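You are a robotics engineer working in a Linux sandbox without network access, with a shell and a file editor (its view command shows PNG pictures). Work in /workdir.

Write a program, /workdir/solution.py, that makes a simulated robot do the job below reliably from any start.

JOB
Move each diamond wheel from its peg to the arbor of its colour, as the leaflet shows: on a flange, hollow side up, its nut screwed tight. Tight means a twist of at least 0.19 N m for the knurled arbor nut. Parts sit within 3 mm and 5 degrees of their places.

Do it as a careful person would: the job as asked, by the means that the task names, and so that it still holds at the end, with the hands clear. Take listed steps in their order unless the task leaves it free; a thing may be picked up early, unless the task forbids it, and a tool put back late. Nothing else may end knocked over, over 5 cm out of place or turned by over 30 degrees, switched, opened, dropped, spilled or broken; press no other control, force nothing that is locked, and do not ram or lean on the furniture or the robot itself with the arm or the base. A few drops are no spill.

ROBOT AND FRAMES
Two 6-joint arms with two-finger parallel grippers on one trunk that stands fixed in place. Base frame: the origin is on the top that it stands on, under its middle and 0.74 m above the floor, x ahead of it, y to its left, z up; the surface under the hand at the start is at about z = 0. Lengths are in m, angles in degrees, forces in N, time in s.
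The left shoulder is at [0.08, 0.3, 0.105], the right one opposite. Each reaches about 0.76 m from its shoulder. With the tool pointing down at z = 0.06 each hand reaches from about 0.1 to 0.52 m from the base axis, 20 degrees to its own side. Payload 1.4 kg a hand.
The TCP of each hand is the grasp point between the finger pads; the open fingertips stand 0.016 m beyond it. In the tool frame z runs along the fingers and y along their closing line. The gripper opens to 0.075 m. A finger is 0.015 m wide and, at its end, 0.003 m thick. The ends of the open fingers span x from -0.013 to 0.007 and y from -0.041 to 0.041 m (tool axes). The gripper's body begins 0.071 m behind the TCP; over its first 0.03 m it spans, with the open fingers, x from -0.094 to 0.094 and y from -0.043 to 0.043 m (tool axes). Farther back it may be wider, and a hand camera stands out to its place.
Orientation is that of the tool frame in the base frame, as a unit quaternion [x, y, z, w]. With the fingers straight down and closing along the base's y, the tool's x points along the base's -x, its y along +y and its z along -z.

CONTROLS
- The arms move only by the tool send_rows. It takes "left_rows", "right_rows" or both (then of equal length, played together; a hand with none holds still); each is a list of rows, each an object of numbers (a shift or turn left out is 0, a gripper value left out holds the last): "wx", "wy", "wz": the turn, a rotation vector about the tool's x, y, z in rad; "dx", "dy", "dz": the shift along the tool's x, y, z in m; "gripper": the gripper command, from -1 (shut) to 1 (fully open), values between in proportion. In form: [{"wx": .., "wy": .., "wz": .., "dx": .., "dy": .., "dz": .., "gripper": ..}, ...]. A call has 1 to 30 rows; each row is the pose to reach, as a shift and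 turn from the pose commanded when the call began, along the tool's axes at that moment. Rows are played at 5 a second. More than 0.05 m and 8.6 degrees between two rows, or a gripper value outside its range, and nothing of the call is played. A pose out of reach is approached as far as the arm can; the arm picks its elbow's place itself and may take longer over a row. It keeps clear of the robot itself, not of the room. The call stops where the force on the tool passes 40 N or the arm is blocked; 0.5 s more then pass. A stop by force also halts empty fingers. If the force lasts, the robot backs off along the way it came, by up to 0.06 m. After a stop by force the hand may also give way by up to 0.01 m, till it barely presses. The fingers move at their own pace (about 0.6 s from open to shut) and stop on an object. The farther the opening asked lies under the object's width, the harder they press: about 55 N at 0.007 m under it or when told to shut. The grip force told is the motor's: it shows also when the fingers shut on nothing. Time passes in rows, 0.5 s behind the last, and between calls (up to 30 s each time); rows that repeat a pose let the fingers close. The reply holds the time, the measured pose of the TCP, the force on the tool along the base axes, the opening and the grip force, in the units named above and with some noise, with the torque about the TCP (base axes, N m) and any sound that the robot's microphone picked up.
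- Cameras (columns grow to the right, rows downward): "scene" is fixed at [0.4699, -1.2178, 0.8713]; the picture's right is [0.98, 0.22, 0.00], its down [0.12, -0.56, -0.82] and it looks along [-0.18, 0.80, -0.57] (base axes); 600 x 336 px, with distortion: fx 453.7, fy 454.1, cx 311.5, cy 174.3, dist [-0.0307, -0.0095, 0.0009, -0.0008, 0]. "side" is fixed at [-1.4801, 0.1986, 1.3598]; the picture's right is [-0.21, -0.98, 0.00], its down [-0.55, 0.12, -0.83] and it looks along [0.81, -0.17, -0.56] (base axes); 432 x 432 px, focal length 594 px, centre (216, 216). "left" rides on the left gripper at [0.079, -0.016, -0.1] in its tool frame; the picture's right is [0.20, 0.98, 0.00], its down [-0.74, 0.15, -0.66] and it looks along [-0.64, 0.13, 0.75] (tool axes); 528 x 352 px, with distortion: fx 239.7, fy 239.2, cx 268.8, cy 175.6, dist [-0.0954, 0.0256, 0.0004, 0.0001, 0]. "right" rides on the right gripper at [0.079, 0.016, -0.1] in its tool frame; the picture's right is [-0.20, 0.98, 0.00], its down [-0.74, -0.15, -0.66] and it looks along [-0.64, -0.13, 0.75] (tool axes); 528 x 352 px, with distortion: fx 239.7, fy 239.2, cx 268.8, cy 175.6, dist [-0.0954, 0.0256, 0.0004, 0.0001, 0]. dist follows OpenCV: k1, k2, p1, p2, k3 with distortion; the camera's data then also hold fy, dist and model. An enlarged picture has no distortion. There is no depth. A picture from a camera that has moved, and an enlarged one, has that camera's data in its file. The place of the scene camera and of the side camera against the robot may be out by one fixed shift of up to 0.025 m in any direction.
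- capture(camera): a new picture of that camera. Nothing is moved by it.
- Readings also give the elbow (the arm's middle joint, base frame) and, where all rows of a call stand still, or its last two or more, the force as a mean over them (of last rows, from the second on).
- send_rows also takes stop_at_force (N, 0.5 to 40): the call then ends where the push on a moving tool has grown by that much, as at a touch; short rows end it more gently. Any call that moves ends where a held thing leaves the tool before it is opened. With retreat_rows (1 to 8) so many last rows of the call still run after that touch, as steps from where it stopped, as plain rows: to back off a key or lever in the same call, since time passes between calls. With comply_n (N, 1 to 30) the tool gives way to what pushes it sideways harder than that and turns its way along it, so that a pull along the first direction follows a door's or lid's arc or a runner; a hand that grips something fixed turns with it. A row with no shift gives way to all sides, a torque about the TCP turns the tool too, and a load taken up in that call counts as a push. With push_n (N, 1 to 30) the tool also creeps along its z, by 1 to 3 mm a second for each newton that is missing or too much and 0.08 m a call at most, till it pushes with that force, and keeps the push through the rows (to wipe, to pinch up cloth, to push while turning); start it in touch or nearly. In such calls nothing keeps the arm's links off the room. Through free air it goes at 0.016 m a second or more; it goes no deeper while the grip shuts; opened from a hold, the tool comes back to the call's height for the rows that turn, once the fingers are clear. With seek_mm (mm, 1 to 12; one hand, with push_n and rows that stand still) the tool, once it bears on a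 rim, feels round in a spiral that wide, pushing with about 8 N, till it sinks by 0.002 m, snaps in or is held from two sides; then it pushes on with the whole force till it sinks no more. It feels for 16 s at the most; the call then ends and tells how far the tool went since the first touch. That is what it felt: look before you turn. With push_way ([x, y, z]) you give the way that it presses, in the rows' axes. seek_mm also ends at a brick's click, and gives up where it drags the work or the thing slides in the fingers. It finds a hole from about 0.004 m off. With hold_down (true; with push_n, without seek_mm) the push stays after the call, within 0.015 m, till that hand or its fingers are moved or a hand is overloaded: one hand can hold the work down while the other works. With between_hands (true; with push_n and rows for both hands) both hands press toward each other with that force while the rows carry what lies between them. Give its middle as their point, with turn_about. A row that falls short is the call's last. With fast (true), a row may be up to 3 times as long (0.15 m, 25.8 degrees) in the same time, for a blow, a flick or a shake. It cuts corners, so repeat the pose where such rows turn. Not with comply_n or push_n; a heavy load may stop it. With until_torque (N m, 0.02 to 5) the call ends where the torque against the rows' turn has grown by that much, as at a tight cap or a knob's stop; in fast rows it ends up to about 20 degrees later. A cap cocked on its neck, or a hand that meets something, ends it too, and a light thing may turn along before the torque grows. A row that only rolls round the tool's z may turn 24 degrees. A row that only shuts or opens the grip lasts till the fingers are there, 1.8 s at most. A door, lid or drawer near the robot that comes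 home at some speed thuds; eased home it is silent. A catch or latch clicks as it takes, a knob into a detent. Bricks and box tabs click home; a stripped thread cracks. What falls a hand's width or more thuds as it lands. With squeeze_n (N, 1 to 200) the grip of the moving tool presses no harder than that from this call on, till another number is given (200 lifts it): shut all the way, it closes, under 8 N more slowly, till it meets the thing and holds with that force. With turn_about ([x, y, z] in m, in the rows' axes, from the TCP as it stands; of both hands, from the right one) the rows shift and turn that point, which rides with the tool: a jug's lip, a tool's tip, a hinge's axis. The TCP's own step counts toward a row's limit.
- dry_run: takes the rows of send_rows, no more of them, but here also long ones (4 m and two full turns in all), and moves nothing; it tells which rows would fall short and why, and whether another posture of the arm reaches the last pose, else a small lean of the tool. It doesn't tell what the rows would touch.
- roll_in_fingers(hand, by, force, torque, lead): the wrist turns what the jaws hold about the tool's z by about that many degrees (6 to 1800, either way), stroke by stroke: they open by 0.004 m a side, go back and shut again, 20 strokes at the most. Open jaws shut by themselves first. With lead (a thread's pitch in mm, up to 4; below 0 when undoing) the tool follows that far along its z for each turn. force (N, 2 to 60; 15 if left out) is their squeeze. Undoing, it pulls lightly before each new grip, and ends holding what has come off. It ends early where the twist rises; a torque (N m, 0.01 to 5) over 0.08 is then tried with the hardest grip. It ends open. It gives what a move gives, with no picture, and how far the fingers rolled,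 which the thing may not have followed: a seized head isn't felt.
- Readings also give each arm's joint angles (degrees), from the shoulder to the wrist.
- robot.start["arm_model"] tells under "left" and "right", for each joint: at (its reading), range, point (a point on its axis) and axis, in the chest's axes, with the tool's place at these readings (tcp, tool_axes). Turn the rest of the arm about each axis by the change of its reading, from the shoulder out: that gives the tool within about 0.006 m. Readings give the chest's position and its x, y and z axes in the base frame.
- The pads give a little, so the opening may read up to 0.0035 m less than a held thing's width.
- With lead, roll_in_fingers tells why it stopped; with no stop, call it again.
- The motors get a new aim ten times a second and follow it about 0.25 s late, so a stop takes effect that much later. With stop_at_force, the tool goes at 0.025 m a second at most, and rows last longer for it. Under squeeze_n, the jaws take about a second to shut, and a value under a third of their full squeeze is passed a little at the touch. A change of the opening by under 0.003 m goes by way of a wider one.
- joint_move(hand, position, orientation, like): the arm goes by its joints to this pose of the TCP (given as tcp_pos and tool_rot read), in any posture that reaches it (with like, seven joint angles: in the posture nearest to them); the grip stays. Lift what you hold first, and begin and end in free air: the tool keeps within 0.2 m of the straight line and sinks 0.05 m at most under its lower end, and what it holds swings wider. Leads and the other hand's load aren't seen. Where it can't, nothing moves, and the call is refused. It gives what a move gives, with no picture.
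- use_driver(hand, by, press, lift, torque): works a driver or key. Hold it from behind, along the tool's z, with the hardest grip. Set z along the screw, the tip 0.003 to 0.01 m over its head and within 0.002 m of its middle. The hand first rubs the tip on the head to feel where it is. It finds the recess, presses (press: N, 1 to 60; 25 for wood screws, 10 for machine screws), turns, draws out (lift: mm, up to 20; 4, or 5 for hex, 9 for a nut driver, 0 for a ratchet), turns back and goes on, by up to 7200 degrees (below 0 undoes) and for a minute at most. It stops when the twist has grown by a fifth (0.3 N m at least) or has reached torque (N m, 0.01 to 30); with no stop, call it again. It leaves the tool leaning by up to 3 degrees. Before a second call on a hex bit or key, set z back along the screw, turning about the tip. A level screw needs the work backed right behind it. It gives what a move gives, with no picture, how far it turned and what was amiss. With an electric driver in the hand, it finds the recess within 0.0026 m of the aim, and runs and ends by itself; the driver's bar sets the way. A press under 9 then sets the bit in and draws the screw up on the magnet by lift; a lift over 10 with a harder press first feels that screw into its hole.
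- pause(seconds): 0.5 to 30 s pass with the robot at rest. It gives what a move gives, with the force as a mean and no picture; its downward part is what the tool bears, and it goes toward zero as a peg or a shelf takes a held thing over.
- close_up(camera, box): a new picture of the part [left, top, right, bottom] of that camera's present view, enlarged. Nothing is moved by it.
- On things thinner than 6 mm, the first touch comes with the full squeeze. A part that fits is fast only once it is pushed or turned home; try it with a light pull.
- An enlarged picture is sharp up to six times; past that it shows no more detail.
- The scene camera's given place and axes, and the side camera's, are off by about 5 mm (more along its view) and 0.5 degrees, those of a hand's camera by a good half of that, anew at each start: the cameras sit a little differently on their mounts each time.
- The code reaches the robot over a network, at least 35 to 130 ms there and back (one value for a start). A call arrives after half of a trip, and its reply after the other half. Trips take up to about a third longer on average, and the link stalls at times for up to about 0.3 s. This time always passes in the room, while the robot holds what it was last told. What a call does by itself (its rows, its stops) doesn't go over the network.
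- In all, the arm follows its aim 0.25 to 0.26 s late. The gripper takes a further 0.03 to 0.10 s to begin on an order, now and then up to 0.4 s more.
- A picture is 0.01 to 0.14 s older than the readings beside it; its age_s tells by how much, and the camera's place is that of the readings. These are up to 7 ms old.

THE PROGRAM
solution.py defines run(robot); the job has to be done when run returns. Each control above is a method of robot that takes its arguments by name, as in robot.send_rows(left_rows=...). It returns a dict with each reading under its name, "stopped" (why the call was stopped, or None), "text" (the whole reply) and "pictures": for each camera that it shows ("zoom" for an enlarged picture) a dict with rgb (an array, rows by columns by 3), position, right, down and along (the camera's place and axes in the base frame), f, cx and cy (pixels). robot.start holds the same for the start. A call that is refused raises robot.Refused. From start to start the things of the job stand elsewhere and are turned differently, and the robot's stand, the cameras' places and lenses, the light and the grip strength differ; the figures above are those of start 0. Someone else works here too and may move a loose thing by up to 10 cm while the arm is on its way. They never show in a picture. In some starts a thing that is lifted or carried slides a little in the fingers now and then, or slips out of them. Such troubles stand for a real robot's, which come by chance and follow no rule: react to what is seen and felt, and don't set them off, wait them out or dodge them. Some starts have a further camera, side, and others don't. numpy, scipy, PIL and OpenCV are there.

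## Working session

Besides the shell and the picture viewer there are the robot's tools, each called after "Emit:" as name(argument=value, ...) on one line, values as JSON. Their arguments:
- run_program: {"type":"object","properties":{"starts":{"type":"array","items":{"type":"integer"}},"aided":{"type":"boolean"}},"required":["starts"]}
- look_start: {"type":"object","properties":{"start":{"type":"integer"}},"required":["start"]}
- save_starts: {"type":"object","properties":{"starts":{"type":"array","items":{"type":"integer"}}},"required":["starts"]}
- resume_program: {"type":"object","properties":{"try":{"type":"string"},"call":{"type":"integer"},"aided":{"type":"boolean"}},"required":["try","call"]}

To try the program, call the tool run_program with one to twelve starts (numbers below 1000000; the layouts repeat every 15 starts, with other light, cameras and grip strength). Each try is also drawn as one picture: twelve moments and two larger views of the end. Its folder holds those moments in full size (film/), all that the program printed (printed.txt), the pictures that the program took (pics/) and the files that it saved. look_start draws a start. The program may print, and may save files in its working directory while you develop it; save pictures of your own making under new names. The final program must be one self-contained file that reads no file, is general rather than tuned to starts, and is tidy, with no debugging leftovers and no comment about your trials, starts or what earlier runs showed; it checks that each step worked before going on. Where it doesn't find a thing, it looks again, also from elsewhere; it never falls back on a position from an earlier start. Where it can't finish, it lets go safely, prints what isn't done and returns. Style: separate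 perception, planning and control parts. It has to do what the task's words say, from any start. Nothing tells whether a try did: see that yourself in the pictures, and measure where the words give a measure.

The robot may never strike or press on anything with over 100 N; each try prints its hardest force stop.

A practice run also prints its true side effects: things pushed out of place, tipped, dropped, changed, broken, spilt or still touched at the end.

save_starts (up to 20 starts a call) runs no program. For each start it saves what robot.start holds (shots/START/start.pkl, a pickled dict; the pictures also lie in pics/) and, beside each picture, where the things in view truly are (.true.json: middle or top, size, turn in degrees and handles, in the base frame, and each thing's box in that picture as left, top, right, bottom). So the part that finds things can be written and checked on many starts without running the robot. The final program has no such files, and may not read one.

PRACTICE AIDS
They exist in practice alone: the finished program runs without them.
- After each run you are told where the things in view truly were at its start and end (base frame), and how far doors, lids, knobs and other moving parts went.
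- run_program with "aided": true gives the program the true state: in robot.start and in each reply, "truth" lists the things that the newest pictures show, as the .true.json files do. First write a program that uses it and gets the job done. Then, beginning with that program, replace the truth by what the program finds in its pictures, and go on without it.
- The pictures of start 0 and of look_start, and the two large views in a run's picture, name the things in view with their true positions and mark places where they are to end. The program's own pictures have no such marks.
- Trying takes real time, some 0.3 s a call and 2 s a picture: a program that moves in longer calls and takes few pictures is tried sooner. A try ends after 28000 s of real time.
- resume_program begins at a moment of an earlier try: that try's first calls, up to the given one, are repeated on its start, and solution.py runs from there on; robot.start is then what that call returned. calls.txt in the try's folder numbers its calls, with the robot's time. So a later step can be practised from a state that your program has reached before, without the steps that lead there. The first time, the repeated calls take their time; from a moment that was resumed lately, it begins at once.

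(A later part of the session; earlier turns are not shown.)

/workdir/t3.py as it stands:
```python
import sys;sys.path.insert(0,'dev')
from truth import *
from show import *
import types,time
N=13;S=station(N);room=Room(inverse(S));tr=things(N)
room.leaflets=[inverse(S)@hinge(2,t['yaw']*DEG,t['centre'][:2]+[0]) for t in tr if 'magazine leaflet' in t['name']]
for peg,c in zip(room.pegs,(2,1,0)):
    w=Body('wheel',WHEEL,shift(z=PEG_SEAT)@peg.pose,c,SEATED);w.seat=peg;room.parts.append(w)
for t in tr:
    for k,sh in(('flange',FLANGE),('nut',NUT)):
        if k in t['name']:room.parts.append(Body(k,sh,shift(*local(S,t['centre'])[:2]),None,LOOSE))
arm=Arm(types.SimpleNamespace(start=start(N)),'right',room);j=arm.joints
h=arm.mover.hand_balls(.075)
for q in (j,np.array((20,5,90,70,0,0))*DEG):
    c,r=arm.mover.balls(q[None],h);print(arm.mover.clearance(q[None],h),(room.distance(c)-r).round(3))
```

```bash
cd /workdir && cat src/50_room.py src/55_motion.py src/60_grips.py
```

```text
# ------------------------------------------------------------------ planning: the room

# Boxes (middle, half size): the arbor plate, the feed rack, and the neighbouring workplace.
BLOCKS = np.array([[(0, 0, 0), (0.2, 0.055, 0.012)], [(0, PEG_ROW, 0), (0.2, 0.04, 0.008)],
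                   [(0.44, 0.03, 0), (0.06, 0.06, 0.027)], [(0.9, 0.1, 0), (0.4, 0.17, 0.095)],
                   [(0.9, 0.36, 0), (0.39, 0.14, 0.28)]])
# Rods (end, end, radius) in the robot's left half: the pole on its base, and an arm's foot and column.
TRUNK = [((0, 0, 0), (0, 0, 0.022), 0.05), ((0.018, 0, 0.06), (-0.2, 0, 0.6), 0.02),
         ((0.06, 0.227, 0.028), (0.06, 0.373, 0.028), 0.044), ((0.06, 0.3, 0.08), (0.06, 0.3, 0.11), 0.058)]


def rod_distance(points, a, b, radius):
    along = np.clip((points - a) @ (b - a) / ((b - a) @ (b - a)), 0, 1)
    return length(points - a - along[..., None] * (b - a)) - radius


def trunk_distance(points):
    """How far points of the robot's frame are from its trunk."""
    mirrored = np.where((False, True, False), abs(points), points)
    return np.min([rod_distance(mirrored, np.array(a), np.array(b), radius) for a, b, radius in TRUNK], 0)


class Room:
    """What is known of the fixtures, the parts and all else that is in the way."""

    def __init__(self, stand):
        self.stand = stand           # the pose of the robot's base frame
        self.arbors = [Body("arbor", ARBOR, shift(i * PITCH)) for i in (-1, 0, 1)]
        self.pegs = [Body("peg", PEG, shift(i * PITCH, PEG_ROW)) for i in (-1, 0, 1)]
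        self.fixtures = self.arbors + self.pegs + [Body("plate", PLATES, shift())]
        self.leaflet = Body("leaflet", LEAFLET, shift(y=0.33))
        self.parts, self.missing = [], []
        self.missed = []             # where parts were looked for in vain: kind and middle
        self.cameras = {}            # the fixed ones: pose and covariance

    def bodies(self):
        return self.fixtures + self.parts

    def marks(self):
        """The things whose places are sure enough to find a camera by."""
        return self.fixtures + [part for part in self.parts if part.seat and part.kind != "nut"]

    def all_of(self, kind):
        return [part for part in self.parts if part.kind == kind]

    def on(self, arbor, kind):
        return next((part for part in self.all_of(kind) if part.seat is arbor), None)

    def post_in(self, part):
        """The arbor or peg that goes through a part's bore."""
        return next((post for post in self.arbors + self.pegs if length((part.at - post.at)[:2]) < 5 * MM), None)

    def place(self, part, frame):
        """Note where a part was seen, and whether it sits there as it should."""
        part.pose, part.held, part.seat = frame, False, None
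        if part in self.missing:
            self.missing.remove(part)
            self.parts.append(part)
        post, level = self.post_in(part), lean(frame) < 4 * DEG
        above = part.at[2] - (PEG_SEAT if post in self.pegs else SEATS[part.kind])
        if post and level and -2.5 * MM < above < (8 if part.kind == "nut" else 2.5) * MM:
            if post in self.pegs or (part.colour in (None, post.colour) and not self.on(post, part.kind)):
                part.seat = post
        part.cov = (THREADED if part.kind == "nut" else SEATED) if part.seat else LOOSE if level else ASKEW

    def lose(self, part):
        part.held, part.seat = False, None
        self.parts.remove(part)
        self.missing.append(part)
        self.missed.append((part.kind, part.middle))

    def seats_near(self, part):
        """Poses of a missing part on the free arbors and pegs near where it was last."""
        height = THREAD_TOP if part.kind == "nut" else SEATS[part.kind]
        seats = [shift(z=height) @ arbor.pose for arbor in self.arbors if not self.on(arbor, part.kind)]
        seats += [shift(z=PEG_SEAT) @ peg.pose for peg in self.pegs if not self.on(peg, "wheel")]
        return [seat for seat in seats if part.pose is not None and length((seat[:3, 3] - part.at)[:2]) < 0.1]

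    def distance(self, points, ignore=()):
        """How far points are from the nearest thing that stands on the bench."""
        best = np.minimum(WALL_Y - points[..., 1], trunk_distance(local(self.stand, points)))
        for middle, half in BLOCKS:
            best = np.minimum(best, corner_distance(abs(points - middle) - half))
        if self.leaflet not in ignore:
            inside = local(self.leaflet.pose, points)
            beyond = np.concatenate([abs(inside) - LEAFLET_SIZE, local(LEAFLET_FACE, inside)[..., 2:]], -1)
            best = np.minimum(best, beyond.max(-1) - 3 * MM)
        low = points[..., 2] < 0.15
        nearest, points = best[low], points[low]
        for body in self.arbors + self.pegs + self.parts:
            near = (abs(points[:, :2] - body.at[:2]) < 0.1).all(1)
            if near.any() and not body.held and body not in ignore:
                nearest[near] = np.minimum(nearest[near], body.shape.distance(local(body.pose, points[near])))
        best[low] = nearest
        return best

    def settle(self, part, frames, eye):
        """Poses of a part, each slid along its line of sight to the lowest place where it can rest."""
        frames = np.array(frames)
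        skins = part.shape.skin @ np.swapaxes(frames[:, :3, :3], 1, 2) + frames[:, None, :3, 3]
        rays = eye - skins.mean(1)
        lifts = np.r_[0:14, 14:72:4][:, None] * MM
        slides = (lifts - skins[..., 2].min(1))[..., None] * rays / rays[:, 2:]
        overlap = np.maximum(-self.distance(skins + slides[:, :, None], [part, self.leaflet]), 0).max(-1)
        frames[:, :3, 3] += slides[np.argmin(overlap + 0.1 * lifts, 0), range(len(frames))]
        return frames

    def in_sight(self, points, eye, ignore=()):
        """Which points no known thing hides from the eye."""
        steps = np.linspace(0.02, 0.6, 20)[:, None, None]
        rays = points + np.minimum(steps, length(eye - points)[:, None]) * unit(eye - points)
        seen = (self.distance(rays, self.bodies()) > 0).all(0)
        for body in self.bodies():
            if body not in ignore:
                seen &= ~body.shape.hides(local(body.pose, points), local(body.pose, eye), 3 * MM)
        return seen

# ------------------------------------------------------------------- planning: motions

# Balls (x, y, z, radius) in millimetres that cover a finger, from its inner face, and the gripper.
FINGER_BALLS = np.array([(x, y, z, r) for z, y, r, xs in (
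    (13.3, 1.5, 2.2, (-4, 0, 4.3)), (6, 2, 3.5, (-9, -3, 3.5)), (-4, 2.5, 5, (-15, -6, 2.5)),
    (-17, 4, 7.5, (-26, -13, 1)), (-34, 8, 12, (-40, -21, -2)), (-56, 11, 18, (-58, -32, -7))) for x in xs])
PALM_BALLS = np.array([(x, y, -94, 33) for x in (-70, -28) for y in (-32, 0, 32)]
                      + [(-44, 0, -128, 40), (-44, 0, -166, 46), (5, 0, -118, 18), (45, 0, -112, 18)])
CLEAR = 12 * MM                      # kept free round the arm while it travels
BODY_MARGIN = 20 * MM                # more round the robot's own body
CRUISE = 58 * MM                     # above anything that lies loose on the bench


def spaced(corners, step):
    """Joints along a chain of corners, at most that far apart."""
    parts = [np.linspace(a, b, 2 + int(abs(b - a).max() / step))[1:] for a, b in zip(corners, corners[1:])]
    return np.vstack([corners[0]] + parts)


def travel(a, b):
    """Roughly how far the hand goes between two postures."""
    return length((a - b) * (0.35, 0.3, 0.25, 0.15, 0.12, 0.05))


def cheapest_way(cost):
    """The nodes from the first to the second of a graph; none if they are not joined."""
    reached, before = dijkstra(cost, indices=1, return_predecessors=True)
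    way = [0] if np.isfinite(reached[0]) else []
    while way and way[-1] != 1:
        way.append(before[way[-1]])
    return way


class Mover:
    """Finds free postures and routes for one arm."""

    def __init__(self, room, name, model):
        self.room, self.name, self.model = room, name, model
        self.other_arm = np.zeros((0, 3)), np.zeros(0)
        self.shunned = []            # postures that have failed

    def hand_balls(self, opening, load=None):
        """Centres in the tool's frame and radii; load is a held part with its pose in that frame."""
        balls = [FINGER_BALLS * (1, side, 1, 1) * MM + (0, side * opening / 2, 0, 0) for side in (1, -1)]
        balls += [PALM_BALLS * MM, np.r_[carry(self.model.mount, (0, 0, -0.012)), 0.026]]
        if load:
            balls.append(np.pad(carry(load[1], load[0].shape.skin), ((0, 0), (0, 1))))
        balls = np.vstack(balls)
        return balls[:, :3], balls[:, 3]

    def balls(self, joints, hand, as_read=False):
        """Balls that cover the arm, the hand's last: in the room, or where the robot itself takes them to be."""
        links = [FEET[self.name] @ link for link in link_poses(joints)] if as_read else self.model.links(joints)
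        shoulder, elbow, wrist, knuckle = (link[..., :3, 3] for link in links[1:5])
        crook = elbow - 0.06 * links[2][..., :3, 0]
        motor = knuckle - 0.055 * links[3][..., :3, 0]
        rods = (shoulder, elbow, (0.3, 0.55, 0.8, 1)), (crook, wrist, (0.1, 0.35, 0.6, 0.8, 1)), (wrist, motor, (1,))
        arm = np.stack([a + t * (b - a) for a, b, along in rods for t in along], -2)
        held = hand[0] @ np.swapaxes(links[5][..., :3, :3], -1, -2) + links[5][..., None, :3, 3]
        return np.concatenate([arm, held], -2), np.r_[np.full(arm.shape[-2], 0.048), hand[1]]

    def clearance(self, joints, hand, ignore=(), bench=0.0):
        """For each posture, the least room round the arm; the bench counts as lower by that much."""
        centres, radii = self.balls(joints, hand)
        room = np.minimum(self.room.distance(centres, ignore), centres[..., 2] + bench) - radii
        upper_arm, rest = centres[..., :3, :], centres[..., 3:, :]
        as_read = self.balls(joints, hand, as_read=True)[0][..., 3:, :]
        body = np.minimum(trunk_distance(local(self.room.stand, rest)), trunk_distance(as_read))
        for centre, size in zip(*self.other_arm):
            if size > 0.015:
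                body = np.minimum(body, length(rest - centre) - size - 0.02)
        body = np.where(radii[3:] > 0, body - radii[3:], np.inf)
        body = np.maximum(0.45 * (body - 2 * MM), body - BODY_MARGIN)
        own = length(rest[..., 7:, None, :] - upper_arm[..., None, :, :]).min(-1) - 0.05 - radii[10:]
        failed = travel(joints[..., None, :], np.reshape(self.shunned, (-1, 6))) - (12 + 4 * len(self.shunned)) * MM
        return np.concatenate([room[..., 1:], body, own, failed], -1).min(-1)

    def height(self, joints, hand):
        """For each posture, how high the lowest point of the hand and its load is."""
        centres, radii = self.balls(joints, hand)
        return (centres[..., 2] - radii)[..., 10:].min(-1)

    def lifted(self, joints):
        """Postures with the hand raised from this one, or drawn in."""
        tool = self.model.tool(joints)
        across = self.model.links(joints)[1][:3, 1]
        tries = [nudge(tool, np.r_[-tilt * DEG * across, 0, 0, rise])
                 for rise in (0.025, 0.05, 0.085) for tilt in (0, 10, 22)]
        drawn_in = np.r_[joints[0], np.array((-35, 80, 70, 0)) * DEG, joints[5]]
        return np.vstack([self.model.joints_for(np.array(tries)), np.linspace(joints, drawn_in, 4)[1:]])

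    def route(self, start, goal, hand, ignore=()):
        """Corners of a short way between two postures that keeps clear, or None."""
        random = np.random.default_rng(0)
        ends = np.vstack([self.lifted(start), self.lifted(goal)])
        ends = np.vstack([start, goal, ends[joint_room(ends) > 2 * DEG]])
        mix = random.random((220, 1))
        more = ends[random.integers(len(ends), size=220)] * mix + ends[random.integers(len(ends), size=220)] * (1 - mix)
        more += random.normal((0, -8, 0, -6, 0, 0), (12, 12, 12, 12, 5, 25), (220, 6)) * DEG * 2 * random.random((220, 1))
        drops = self.height(more[::2], hand) - CRUISE - random.uniform(0.005, 0.06, 110)
        more[::2] = self.model.joints_for(pose(at=-UP * drops[:, None]) @ self.model.tool(more[::2]))
        more = more[joint_room(more) > 2 * DEG]
        nodes = np.vstack([ends, more[self.clearance(more, hand, ignore) > 2 * CLEAR]])
        tight = np.minimum(self.clearance(nodes[:2], hand, ignore), CLEAR) - 1.5 * MM
        cost = travel(nodes[:, None], nodes) + 0.03 + self.fall(nodes, hand)
        cost = (cost + cost.T) / 2
        checked = np.zeros(cost.shape, bool)
        for patience in range(200, 0, -1):
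            way = cheapest_way(cost)
            legs = [(a, b) for a, b in zip(way, way[1:]) if not checked[a, b]]
            if not legs or (patience < 170 and cheapest_way(np.where(checked, cost, np.inf))):
                break
            for a, b in legs:
                checked[a, b] = checked[b, a] = True
                cost[a, b] = cost[b, a] = cost[a, b] + self.toll(nodes[[a, b]], nodes[:2], tight, hand, ignore)
        way = cheapest_way(np.where(checked, cost, np.inf))
        return nodes[way] if way else None

    def toll(self, leg, ends, tight, hand, ignore):
        """The extra cost of a leg for going low or near things; the route's ends may be tight."""
        joints = spaced(leg, 2 * DEG)
        room = self.clearance(joints, hand, ignore)
        needed = np.minimum((tight + 0.25 * travel(joints[:, None], ends)).min(1), CLEAR)
        if (room < needed).any():
            return np.inf
        rates = 4 * (self.height(joints, hand) < CRUISE) + 3 * np.clip(2 - room / CLEAR, 0, 1) + 10 * self.fall(joints, hand)
        return length(np.diff(self.model.tool(joints)[:, :2, 3], axis=0)) @ rates[1:]

    def fall(self, joints, hand):
        """A cost for holding a part higher than it has to go."""
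        return 2 * np.maximum(self.height(joints, hand) - STUD_TOP - 2 * CLEAR, 0) * (hand[1] == 0).any()

    def rest_posture(self):
        """A high posture, with the upper arm upright, that faces away from the arbors."""
        postures = np.array([(swing, 0, 42, 82, 0, 0) for swing in range(-90, 91, 15)]) * DEG
        room = np.minimum(self.clearance(postures, self.hand_balls(FULL_OPENING)), 0.04)
        return postures[np.argmax(20 * room + length(self.model.tool(postures)[:, :2, 3]) - 0.1 * abs(postures[:, 0]))]

    def viewpoint(self, points, weights, random):
        """A free posture from which the hand's camera sees much of some points, from a new angle."""
        postures = random.uniform((-100, -25, 50, 35, -40, -105), (100, 50, 120, 84, 40, 105), (1500, 6)) * DEG
        tools = self.model.tool(postures)
        postures = postures[(abs(tools[:, 2, 3] - 0.21) < 0.08) & (tools[:, 2, 2] < -0.6)]
        postures = postures[self.clearance(postures, self.hand_balls(FULL_OPENING)) > 0.045]
        cameras = self.model.tool(postures) @ self.model.lens()
        shown = np.array([well_shown(camera, points) for camera in cameras])
        earlier = np.array([reading for reading, *_ in self.model.sightings if reading is not None]).reshape(-1, 6)
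        novelty = 0.3 + length(postures[:, None, 3:] - earlier[-4:, 3:]).min(1, initial=1)
        best = np.argsort(-novelty * (shown @ weights))[:8]
        gains = [novelty[i] * weights[shown[i]] @ self.room.in_sight(points[shown[i]], cameras[i, :3, 3]) for i in best]
        return postures[best[np.argmax(gains)]]

# --------------------------------------------------------------------- planning: grips

Grip = namedtuple("Grip", "hold width opening tilt")     # hold: the part's pose in the tool's frame
Reach = namedtuple("Reach", "cost grip place opening joints")
Goal = namedtuple("Goal", "pose rise arbor")
Transfer = namedtuple("Transfer", "cost arm pick goal")
MOUNTING_TILT = 31 * DEG
PICK_RISE = 32 * MM
HOVER = 15 * MM                      # of a held part over a stud


def grips_of(part):
    """The ways to hold a part, with the tool tilted about its closing line."""
    most = 130 if part.kind == "nut" else 55
    grips = []
    for tilt in np.arange(-most, most + 1, 5) * DEG:
        if part.kind == "wheel":
            touches = [((0, side * 34, 20.5), (-2, 0, 8), 7, 24) for side in (1, -1)]
        elif part.kind == "flange":
            touches = [((0, 0, 3 + 6.2 * abs(np.sin(tilt)) + 4.8 * np.cos(tilt)), (0, 0, 10.5), 50, 75)]
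        else:
            touches = [((0, 0, 35), (0, 0, 4), 38, 62)]
        grips += [Grip(hinge(1, np.pi + tilt, np.array(pad) * MM) @ shift(*-np.array(spot) * MM), width * MM, opening * MM, tilt)
                  for spot, pad, width, opening in touches]
    return sorted(grips, key=lambda grip: abs(grip.tilt))


def reaches(mover, grip, place, rise, ignore=(), spare=2 * MM):
    """The ways for the hand to come straight down on a part at a place, best first.

    The part is round, so that any turn of it about its own axis will do.
    """
    places = place @ hinge(2, np.arange(0, 360, 7.5) * DEG)
    tools = places @ inverse(grip.hold)
    steps = np.array([shift(z=height) for height in np.linspace(0, rise, 3)])
    joints = mover.model.joints_for(steps @ tools[:, None])
    slack = joint_room(joints).min(1)
    usable = np.flatnonzero((slack > 2.5 * DEG) & (tools[:, 2, 2] < -0.4) & (abs(tools[:, 2, 1]) < 0.45))
    found = {}
    for share in (0.4, 0.65, 1):
        opening = grip.width + share * (grip.opening - grip.width)
        room = mover.clearance(joints[usable], mover.hand_balls(opening), ignore, 8 * MM).min(1) if len(usable) else usable
        for i, free in zip(usable, room):
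            cost = (3 * (1 + tools[i, 2, 2]) + 0.5 * abs(grip.tilt) + 4 * abs(tools[i, 2, 1]) + 0.1 * joints[i, 0, 5] ** 2
                    + max(0, 1 - slack[i] / (8 * DEG)) + 2 * max(0, 1 - free / (10 * MM)) + (1 - share) ** 2 * 2)
            if free > spare and cost < found.get(i, (np.inf,))[0]:
                found[i] = Reach(cost, grip, places[i], opening, joints[i, -1])
        usable = usable[room > spare]
    return sorted(found.values(), key=lambda reach: reach.cost)


def best_picks(mover, part, place, most_tilt=np.pi):
    """The best way to take a part with each grip that is not much worse than the best."""
    picks = []
    for grip in grips_of(part):
        least = 0.5 * abs(grip.tilt) + 3 * (1 - np.cos(abs(grip.tilt) - lean(place)))
        if abs(grip.tilt) <= most_tilt and least < min([3] + [pick.cost + 0.3 for pick in picks]):
            picks += reaches(mover, grip, place, PICK_RISE, [part])[:1]
    return sorted(picks, key=lambda pick: pick.cost)


def arbor_goal(part, arbor):
    """Where a part is let go on an arbor, and from how far above it comes."""
    height = THREAD_TOP if part.kind == "nut" else SEATS[part.kind]
    return Goal(shift(z=height) @ arbor.pose, STUD_TOP + HOVER - height, arbor)


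def plan_direct(arm, part, place, goal):
    """The best way for an arm to bring a part from a place to an arbor, or None."""
    options = [Transfer(pick.cost + put.cost, arm, pick, goal)
               for pick in best_picks(arm.mover, part, place, MOUNTING_TILT)[:5]
               for put in reaches(arm.mover, pick.grip, goal.pose, goal.rise, [part])[:1]]
    return min(options, key=lambda option: option.cost, default=None)


def free_spots(room, part, arms):
    """Free places on the bench that are handy for all those arms, the handiest first."""
    spots = level_grid((-0.42, -0.24), (0.34, 0.26), 0, 0.02).reshape(-1, 3)
    free = np.min([room.distance(spots + UP * z, [part]) for z in (5 * MM, 35 * MM)], 0) - part.shape.radius
    cost = sum((length(spots - arm.model.foot[:3, 3]) - 0.3) ** 2 for arm in arms)
    cost += 0.03 * length(spots - part.at) - 0.3 * np.minimum(free, 0.06)
    chosen = []
    for i in np.argsort(cost):
        if free[i] > 0.025 and len(chosen) < 12 and all(length(spots[i] - spot) > 0.06 for spot in chosen):
            chosen.append(spots[i])
    return chosen


def plan_transfer(room, arms, part, arbor):
    """The next move of a part on its way to an arbor: straight there, or to a handier place.

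    The first arm is the one that works at the arbors.
    """
    goal = arbor_goal(part, arbor)
    direct = plan_direct(arms[0], part, part.pose, goal)
    if direct:
        return direct
    picks = [(pick.cost + 1.5 * rank, arm, pick) for rank, arm in enumerate(arms)
             for pick in best_picks(arm.mover, part, part.pose)[:4]]
    lying = [hinge(2, heading * DEG) @ hinge(0, np.pi / 2, (0, 0.022, part.shape.radius)) for heading in range(0, 360, 45)]
    for turns in ([shift()], lying) if part.kind == "nut" and lean(part.pose) > 2 else ([shift()],):
        for cost, arm, pick in sorted(picks, key=lambda option: option[0]):
            for spot, turn in itertools.product(free_spots(room, part, {arm, arms[0]}), turns):
                stop = Goal(shift(*spot) @ turn, PICK_RISE, None)
                if reaches(arm.mover, pick.grip, stop.pose, stop.rise, [part]):
                    if turns is lying or plan_direct(arms[0], part, stop.pose, goal):
                        return Transfer(cost, arm, pick, stop)
    return plan_direct(arms[1], part, part.pose, goal)


def plan_put_down(room, arm):
    """A free place on the bench for the held part."""
    part, hold = arm.load
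    for spot in free_spots(room, part, [arm]):
        if reaches(arm.mover, arm.grip._replace(hold=hold), shift(*spot), PICK_RISE):
            return Goal(shift(*spot), PICK_RISE, None)
    arm.mover.shunned.clear()
    raise Setback(f"there is no place to put the {part} down")


def plan_stroke(mover, nut, arbor):
    """A grip on a seated nut, and its turns from the start of the longest stroke to its end."""
    best = []
    for grip in grips_of(nut)[:7]:
        ways = sorted(reaches(mover, grip, shift(z=SEATS["nut"]) @ arbor.pose, 8 * MM, [nut]), key=lambda way: way.joints[5])
        breaks = [i for i in range(1, len(ways)) if ways[i].joints[5] - ways[i - 1].joints[5] > 12 * DEG]
        for first, last in zip([0] + breaks, breaks + [len(ways)]):
            best = max(best, ways[first:last], key=len)
        if len(best) >= 20:
            break
    spare = max(0, len(best) - 27) // 2
    return best[spare:len(best) - spare]
```

```bash
cd /workdir && cat src/70_arm.py; cat dev/wrap.py; cat dev/stub.py; cat dev/ed.py; cat dev/t3.py
```

```text
# ------------------------------------------------------------------- control: the arms

def move_joints(robot, hand, joints):
    """Command a posture outright."""
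    tool = FEET[hand] @ link_poses(joints)[-1]
    angles = joints / DEG * ((-1, 1, 1, 1, -1, -1) if hand == "left" else 1) + (0, 0, 0, 0, 90, 0)
    return robot.joint_move(hand=hand, position=tool[:3, 3].tolist(), like=np.insert(angles, 2, 0).tolist(),
                            orientation=Rotation.from_matrix(tool[:3, :3]).as_quat().tolist())


class Arm:
    """One arm: its readings, and moves that allow for the friction in its joints."""

    # About how far each motor's command leads its joint while it turns down, and up.
    LEAD = np.array([(-0.6, -1.55, -1.2, -1.15, -1.1, -0.8), (0.55, 1.1, 0.75, 1.5, 1.05, 0.85)]) * DEG

    def __init__(self, robot, name, room):
        self.robot, self.name = robot, name
        mount = inverse(tool_reading(robot.start, name)) @ camera_pose(robot.start["pictures"][name])
        self.model = Calibration(room.stand @ FEET[name], mount)
        self.mover = Mover(room, name, self.model)
        self.lead = self.LEAD
        self.load = None             # the held part and its pose in the tool's frame
        self.grip = None             # the grip with which it was taken
        self.sense = np.zeros(6)
        self.read(robot.start)
        self.command, self.in_step = self.reading, False

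    def read(self, reply):
        self.reading = solve_joints(inverse(FEET[self.name]) @ tool_reading(reply, self.name))
        self.opening = reply[f"{self.name}_gripper_width"]
        self.twist = np.dot(reply[f"{self.name}_moment"], tool_reading(reply, self.name)[:3, 2])
        return reply

    @property
    def joints(self):
        return self.model.joints(self.reading, self.sense)

    @property
    def tool(self):
        return self.model.tool(self.joints)

    def balls(self):
        return self.mover.balls(self.joints, self.mover.hand_balls(self.opening))

    def holds(self):
        return self.opening > self.grip.width / 2

    def track_load(self):
        if self.load:
            self.load[0].pose = self.tool @ self.load[1]

    def relax(self):
        """After a stop, command the posture that the arm is in, so that rows have a known start."""
        if not self.in_step:
            self.command = np.clip(self.reading, JOINT_LOW, JOINT_HIGH)
            with contextlib.suppress(self.robot.Refused):
                self.in_step = not self.read(move_joints(self.robot, self.name, self.command))["stopped"]
            if not self.in_step:
                self.command = self.reading

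    def rows(self, commands, **grip):
        moves = gap(np.eye(4), inverse(link_poses(self.command)[-1]) @ link_poses(commands)[-1])
        return {f"{self.name}_rows": [dict(zip(("wx", "wy", "wz", "dx", "dy", "dz"), move), **grip) for move in moves.tolist()]}

    def play(self, commands, opening=None, **options):
        """Send the motors through commanded postures. Gives why the arm stopped early, or None."""
        self.relax()
        commands = np.vstack([self.command, np.clip(commands, JOINT_LOW - (0, 0, 2 * DEG, 0, 0, 0), JOINT_HIGH)])
        tools = link_poses(commands)[-1]
        steps = gap(tools[:-1], tools[1:])
        pieces = 1 + np.maximum(length(steps[:, :3]) / (8 * DEG), length(steps[:, 3:]) / 0.045).astype(int)
        commands = np.vstack([np.linspace(a, b, n + 1)[1:] for a, b, n in zip(commands, commands[1:], pieces)])
        grip = {} if opening is None else {"gripper": float(np.clip(2 * opening / FULL_OPENING - 1, -1, 1))}
        for batch in np.array_split(commands, -(-len(commands) // 30)):
            reply = self.read(self.robot.send_rows(**self.rows(batch, **grip), **options))
            self.command = batch[-1]
            if reply["stopped"] or "out of reach" in reply["text"]:
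                self.in_step = False
                return reply["stopped"] or "out of reach"
        return None

    def rehearse(self, corners):
        """Ask the robot whether a way keeps clear of its body. Where it does not is shunned."""
        self.relax()
        path = spaced([self.command, *corners], 2 * DEG)
        path = path[travel(path, self.command) > 0.02]
        if not len(path):
            return True
        path = path[np.linspace(0, len(path) - 1, min(len(path), 30)).astype(int)]
        short = re.search(r"row (\d+): the arm would meet", self.robot.dry_run(**self.rows(path))["text"])
        if short:
            self.mover.shunned.append(path[int(short[1]) - 1])
        return not short

    def paced(self, corners, stride):
        """Postures for rows along a chain of corners, gently started and ended."""
        path = spaced([self.joints, *corners], 0.5 * DEG)
        tools = self.model.tool(path)
        steps = gap(tools[:-1], tools[1:])
        covered = np.r_[0, np.cumsum(np.maximum(length(steps[:, 3:]), 0.25 * length(steps[:, :3])) + 1e-9)]
        ramp = np.arange(1, 4 + int(covered[-1] / stride))
        pace = np.cumsum(np.minimum(np.minimum(ramp / 2, ramp[::-1] / 4), 1))
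        return np.stack([np.interp(covered[-1] * pace / pace[-1], covered, joint) for joint in path.T], -1)

    def follow(self, corners, stride, opening=None, free=True):
        """Go through postures, each joint led by what its friction takes, and come to rest.

        Where the move is free of contact, what it misses by corrects the leads.
        """
        resting = self.lead.mean(0)
        joints, sense, commands = self.joints, np.zeros(6), []
        for wanted in self.paced(corners, stride):
            turning = abs(wanted - joints) > 0.08 * DEG
            sense, joints = np.where(turning, np.sign(wanted - joints), sense), np.where(turning, wanted, joints)
            commands.append(joints + np.choose(sense.astype(int) + 1, (self.lead[0], resting, self.lead[1])))
        before = self.reading
        stopped = self.play(commands + commands[-1:] * 3 + [joints + resting], opening)
        self.sense = np.where((sense != 0) & (abs(self.reading - before) > 0.15 * DEG), sense, self.sense)
        if stopped:
            raise Setback(f"the {self.name} arm was stopped: {stopped}")
        if free:
            miss = np.clip(joints - self.joints, -0.8 * DEG, 0.8 * DEG)
            miss *= np.where(abs(self.reading - before) < DEG, 1, 0.6)
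            self.lead = self.LEAD + np.clip(self.lead - self.LEAD + [sense < 0, sense > 0] * miss, -1.2 * DEG, 1.2 * DEG)

    def travel_to(self, joints, opening=None, onward=()):
        """Go to a posture by a free way, if the robot will also go onward from there as given."""
        hand = self.mover.hand_balls(max(self.opening, opening or 0), self.load)
        for _ in range(5):
            route = self.mover.route(self.joints, joints, hand)
            if route is not None and self.rehearse([*route[1:], *onward]):
                return self.follow(route[1:], 0.02 if self.load else 0.035, opening)
            if route is None or travel(np.array([joints, *onward]), self.mover.shunned[-1]).min() < 0.03:
                break
        self.mover.shunned.append(joints)
        raise Setback(f"the {self.name} arm finds no free way")

    def slide_to(self, tool, free=True):
        """Take the tool along a straight line."""
        line = nudge(self.tool, np.linspace(0, 1, 9)[1:, None] * gap(self.tool, tool))
        joints = self.model.joints_for(line)
        if joint_room(joints[-1]) < -3 * DEG:
            raise Setback(f"the {self.name} arm cannot reach")
        self.follow(joints, 0.009, free=free)

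    def rise(self, height):
        """Lift the tool straight up or, at the end of the arm's reach, by the shoulder."""
        above = shift(z=height) @ self.tool
        if joint_room(self.model.joints_for(above)) > -DEG:
            self.slide_to(above, free=False)
        else:
            self.follow([self.raised(height)], 0.009, free=False)

    def raised(self, height):
        """The posture with the tool higher by that much, through the shoulder alone."""
        return self.joints + np.eye(6)[1] * height / min(self.swings(0 * UP)[1, 2], -0.1)

    def swings(self, point):
        """How a point of the tool's frame moves with each joint."""
        return (self.model.tool(self.joints + 1e-4 * np.eye(6)) @ np.r_[point, 1] - self.tool @ np.r_[point, 1])[:, :3] / 1e-4

    def trim(self, point, target, across, along):
        """Bring a point of the tool's frame to a target: across by the wrist, up or down by the shoulder."""
        used, stalls = [1, 3, 4], 0
        for _ in range(8):
            swings, before = self.swings(point)[used], self.reading
            turns = np.linalg.solve(swings.T, target - carry(self.tool, point))
            turns *= abs(turns) * length(swings) > (along, across, across)
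            turns[1:] *= turns[0] * swings[0, 2] < 3 * MM            # when too low, up first
            if not turns.any() or stalls > 2:
                break
            self.follow([self.joints + np.clip(turns, -3 * DEG, 3 * DEG) @ np.eye(6)[used]], 0.005)
            stalls = (stalls + 1) * (abs(self.reading - before).max() < 0.2 * DEG)

    def set_jaws(self, opening, **options):
        self.play([self.command] * (5 if options else 2), opening, **options)
"""Logging wrapper round the library."""
import os,sys,time,re,traceback
import lib
from lib import *
from log import *
import truth as TR
from show import overlay
np.set_printoptions(suppress=True,linewidth=220)
G={}
def true_parts(robot):
    S=G['S'];out=[]
    for t in robot.last.get('truth',[]):
        for k in('flange','wheel','nut'):
            if k in t['name']:out.append((k,local(S,t['centre']),t.get('tilt'),t.get('yaw')))
    return out
def near_truth(part):
    ts=[t for t in true_parts(G['robot']) if t[0]==part.kind]
    if not ts or part.pose is None:return ''
    t=min(ts,key=lambda t:length(t[1]-part.middle))
    return f'true-seen {mm(t[1]-part.middle)} tilt {t[2]} yaw {t[3]}'
def wrap(cls,name,before=None,after=None):
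    f=getattr(cls,name)
    def g(*a,**k):
        t=time.process_time();b=before(*a,**k) if before else None
        r=f(*a,**k)
        if after:after(r,b,time.process_time()-t,*a,**k)
        return r
    setattr(cls,name,g)
def L(*a):
    G['t']=G['robot'].last.get('time',G.get('t',0));log(f"#{G['robot'].n} t{G['t']:.0f}",re.sub(' +',' ',' '.join(map(str,a)).replace('np.float64','').replace('array','')))
def snap(tag,room):
    sh=G['shot'];n=G['robot'].n
    cv2.imwrite(f'o/{n:04}_{tag}.jpg',np.hstack([cv2.resize(overlay(v,sh.camera,room.bodies()),(528,352)) for v in sh.views])[...,::-1])
def install():
    os.makedirs('o',exist_ok=True)
    def a_follow(r,j,t,arm,c,*a,**k):L('  mv',arm.name[0],dg(c[-1]-j).round(1),'err',dg(arm.joints-c[-1]).round(1),mm(arm.tool[:3,3]-arm.model.tool(c[-1])[:3,3]),'F',G['robot'].last[arm.name+'_force'],'tw',round(arm.twist,2),'w',mm(arm.opening))
    wrap(Arm,'follow',lambda arm,*a,**k:arm.joints,a_follow)
    wrap(Arm,'set_jaws',None,lambda r,b,t,arm,o,**k:L('  jaws',mm(o),mm(arm.opening)))
    wrap(Arm,'trim',None,lambda r,b,t,arm,p,target,*a:L(' trim',r,mm(carry(arm.tool,p)-target)))
    wrap(Mover,'route',None,lambda r,b,t,m,s,g,*a,**k:L(' route',None if r is None else len(r),dg(g).round(0),f'{t:.1f}s'))
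    wrap(Arm,'rehearse',None,lambda r,b,t,arm,c:r or L(' REHEARSAL failed',dg(arm.mover.shunned[-1]).round(0)))
    wrap(Room,'lose',lambda room,p:L(' LOSE',p,mm(p.at),sys._getframe(2).f_code.co_name,near_truth(p)))
    wrap(lib,'find_leaflet',None,lambda r,b,t,s,near,span:r is not None and abs(r-near).max()>0 and L(' leaflet',mm(r[:2,3]),dg(r[1,0])))
    wrap(Eyes,'examine',None,lambda r,b,t,*a:r[0]>.5 and L(' examined',round(r[0],2)))
    def a_look(sh,b,t,eyes,arm,focus=None):
        G['shot']=sh;g=gap(b[0],sh.camera);L(' look',arm.name[0],len(arm.model.sightings)>b[1],dg(g[:3]),mm(g[3:]),f'{t:.1f}s')
    wrap(Eyes,'look',lambda e,arm,focus=None:(arm.model.expect(arm.reading,arm.sense)[0],len(arm.model.sightings)),a_look)
    wrap(Eyes,'study_fingers',None,lambda r,b,t,e,arm:L(' fingers',r,dg(arm.model.values[6:12]),mm(arm.model.values[27:])))
    def a_fit(r,b,t,*a,**k):G['support']=r[0]
    wrap(Eyes,'best_fit',None,a_fit)
    def a_measure(r,b,t,e,arm,part):
        L('MEASURE',part,r,round(G['support'],2),mm(part.at),'moved',mm(part.at-b),'lean',dg(lean(part.pose)),'seat',part.seat,near_truth(part));snap('measure',e.room)
    wrap(Eyes,'measure',lambda e,arm,part:part.at.copy(),a_measure)
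    def a_load(r,b,t,e,arm,*a):
        part=arm.load[0];g=gap(b,arm.load[1]);L('LOAD',part,r,round(G['support'],2),mm(part.at),'slip',dg(g[:3]),mm(g[3:]),'lean',dg(lean(part.pose)),near_truth(part));snap('load',e.room)
    wrap(Eyes,'measure_load',lambda e,arm,*a:arm.load[1],a_load)
    def a_ident(r,b,t,e,shot,part,spot):
        trial=Body(part.kind,part.shape,r[1],part.colour)
        L(' ident',part,mm(spot),round(r[0],2),None if r[1] is None else (mm(trial.at),dg(lean(r[1]))),near_truth(trial),f'{t:.1f}s')
        if r[1] is not None:cv2.imwrite(f"o/{G['robot'].n:04}_ident.jpg",overlay(shot.views[-1],shot.camera,[trial])[...,::-1])
    wrap(Eyes,'identify',None,a_ident)
    def a_search(r,b,t,e,name,shot):G['shot']=shot;L('SEARCH missing',[str(p) for p in e.room.missing],f'{t:.1f}s');snap('search',e.room)
    wrap(Eyes,'search',None,a_search)
    def a_plan(r,b,t,room,arms,part,arbor):
        L('PLAN',part,mm(part.at),'->',arbor,None if r is None else (r.arm.name,round(r.cost,2),dg(r.pick.grip.tilt),mm(r.pick.opening),dg(r.pick.joints).round(0),mm(r.goal.pose[:3,3])),f'{t:.1f}s')
    wrap(lib,'plan_transfer',None,a_plan)
    for n in('take','put','thread_on','lower','screw'):
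        wrap(Skills,n,(lambda n:lambda *a,**k:L('==',n))(n))
    wrap(Skills,'test_twist',None,lambda r,b,t,*a:L('TWIST',r))
    def b_step(job,*a):
        L('STEP',*a);r=job.robot
        for o in [job,job.eyes]+job.arms:o.robot=None
        try:pickle.dump(job,open(f'o/{r.n:04}_job.pkl','wb'))
        finally:
            for o in [job,job.eyes]+job.arms:o.robot=r
    wrap(Job,'step',b_step);wrap(Job,'recover',b_step)
    def say(*a):L('PRINT',*a);G.setdefault('said',{}).setdefault(re.sub(r'Setback: |stopped in row \d+ \(\w+ hand\): |; the commanded.*|the \w+ arm was stopped: ','',a[0])[:60],[]).append(G['robot'].n)
    lib.print=say
def begin(robot):
    robot=G['robot']=Rec(robot);N=int(re.search(r'start(\d+)',os.getcwd()).group(1));G['S']=TR.station(N);G['N']=N
    install();return robot
def run(robot):
    robot=begin(robot)
    try:lib.run(robot)
    except Exception:
        L(traceback.format_exc());print(traceback.format_exc()[-900:])
    L('END');print(*[f'{k} {v[:4]}x{len(v)};' for k,v in G.get('said',{}).items()],'calls',robot.n,'real',round(time.time()-T0),'cpu',round(time.process_time()))
import sys;sys.path.insert(0,"/workdir/dev")
from wrap import run
import glob,os
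def rep(old,new,count=1):
    hits=[p for p in sorted(glob.glob('/workdir/src/*.py')) if old in open(p).read()]
    n=sum(open(p).read().count(old) for p in hits)
    assert n==count,(n,old)
    for p in hits:
        s=open(p).read();open(p,'w').write(s.replace(old,new))
def between(a,b,new):
    hits=[p for p in sorted(glob.glob('/workdir/src/*.py')) if a in open(p).read()];assert len(hits)==1,(hits,a)
    s=open(hits[0]).read();assert s.count(a)==1,a
    i=s.index(a);j=s.index(b,i+1) if b else len(s)
    open(hits[0],'w').write(s[:i]+new+s[j:])
import atexit;atexit.register(lambda:os.system('/workdir/build.sh'))
from ldtest import *
import sys
E=[]
for d,shot in loads():
    class A:
        load=(d['part'],d['hold']);track_load=lambda:0
        class model:lens=lambda:d['lens']
    e=Eyes(None,d['room'],[]);e.look=lambda *a:shot;res=[]
    bf=e.best_fit;e.best_fit=lambda *a:(res.append(bf(*a)),res[-1])[1]
    e.measure_load(A);g=gap(d['hold'],A.load[1]);p=d['part'];err=(d['truth'][0]-p.middle)@(shot.camera@inverse(d['lens']))[:3,:3]
    E.append(np.r_[res[0][0],err/MM,g[1]/DEG,g[3:]/MM,p.at[2]>.06])
    if res[0][0]<.68 or length(err)>.0022 or abs(lean(p.pose)/DEG-d['truth'][1])>3:print(d['run'],d['n'],round(res[0][0],2),E[-1][1:],round(lean(p.pose)/DEG),d['truth'][1])
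E=np.array(E)
for s in(0,1):print(np.percentile(E[E[:,-1]==s],[10,50,90],axis=0)*(10,1,1,1,1,1,1,1,1))
```

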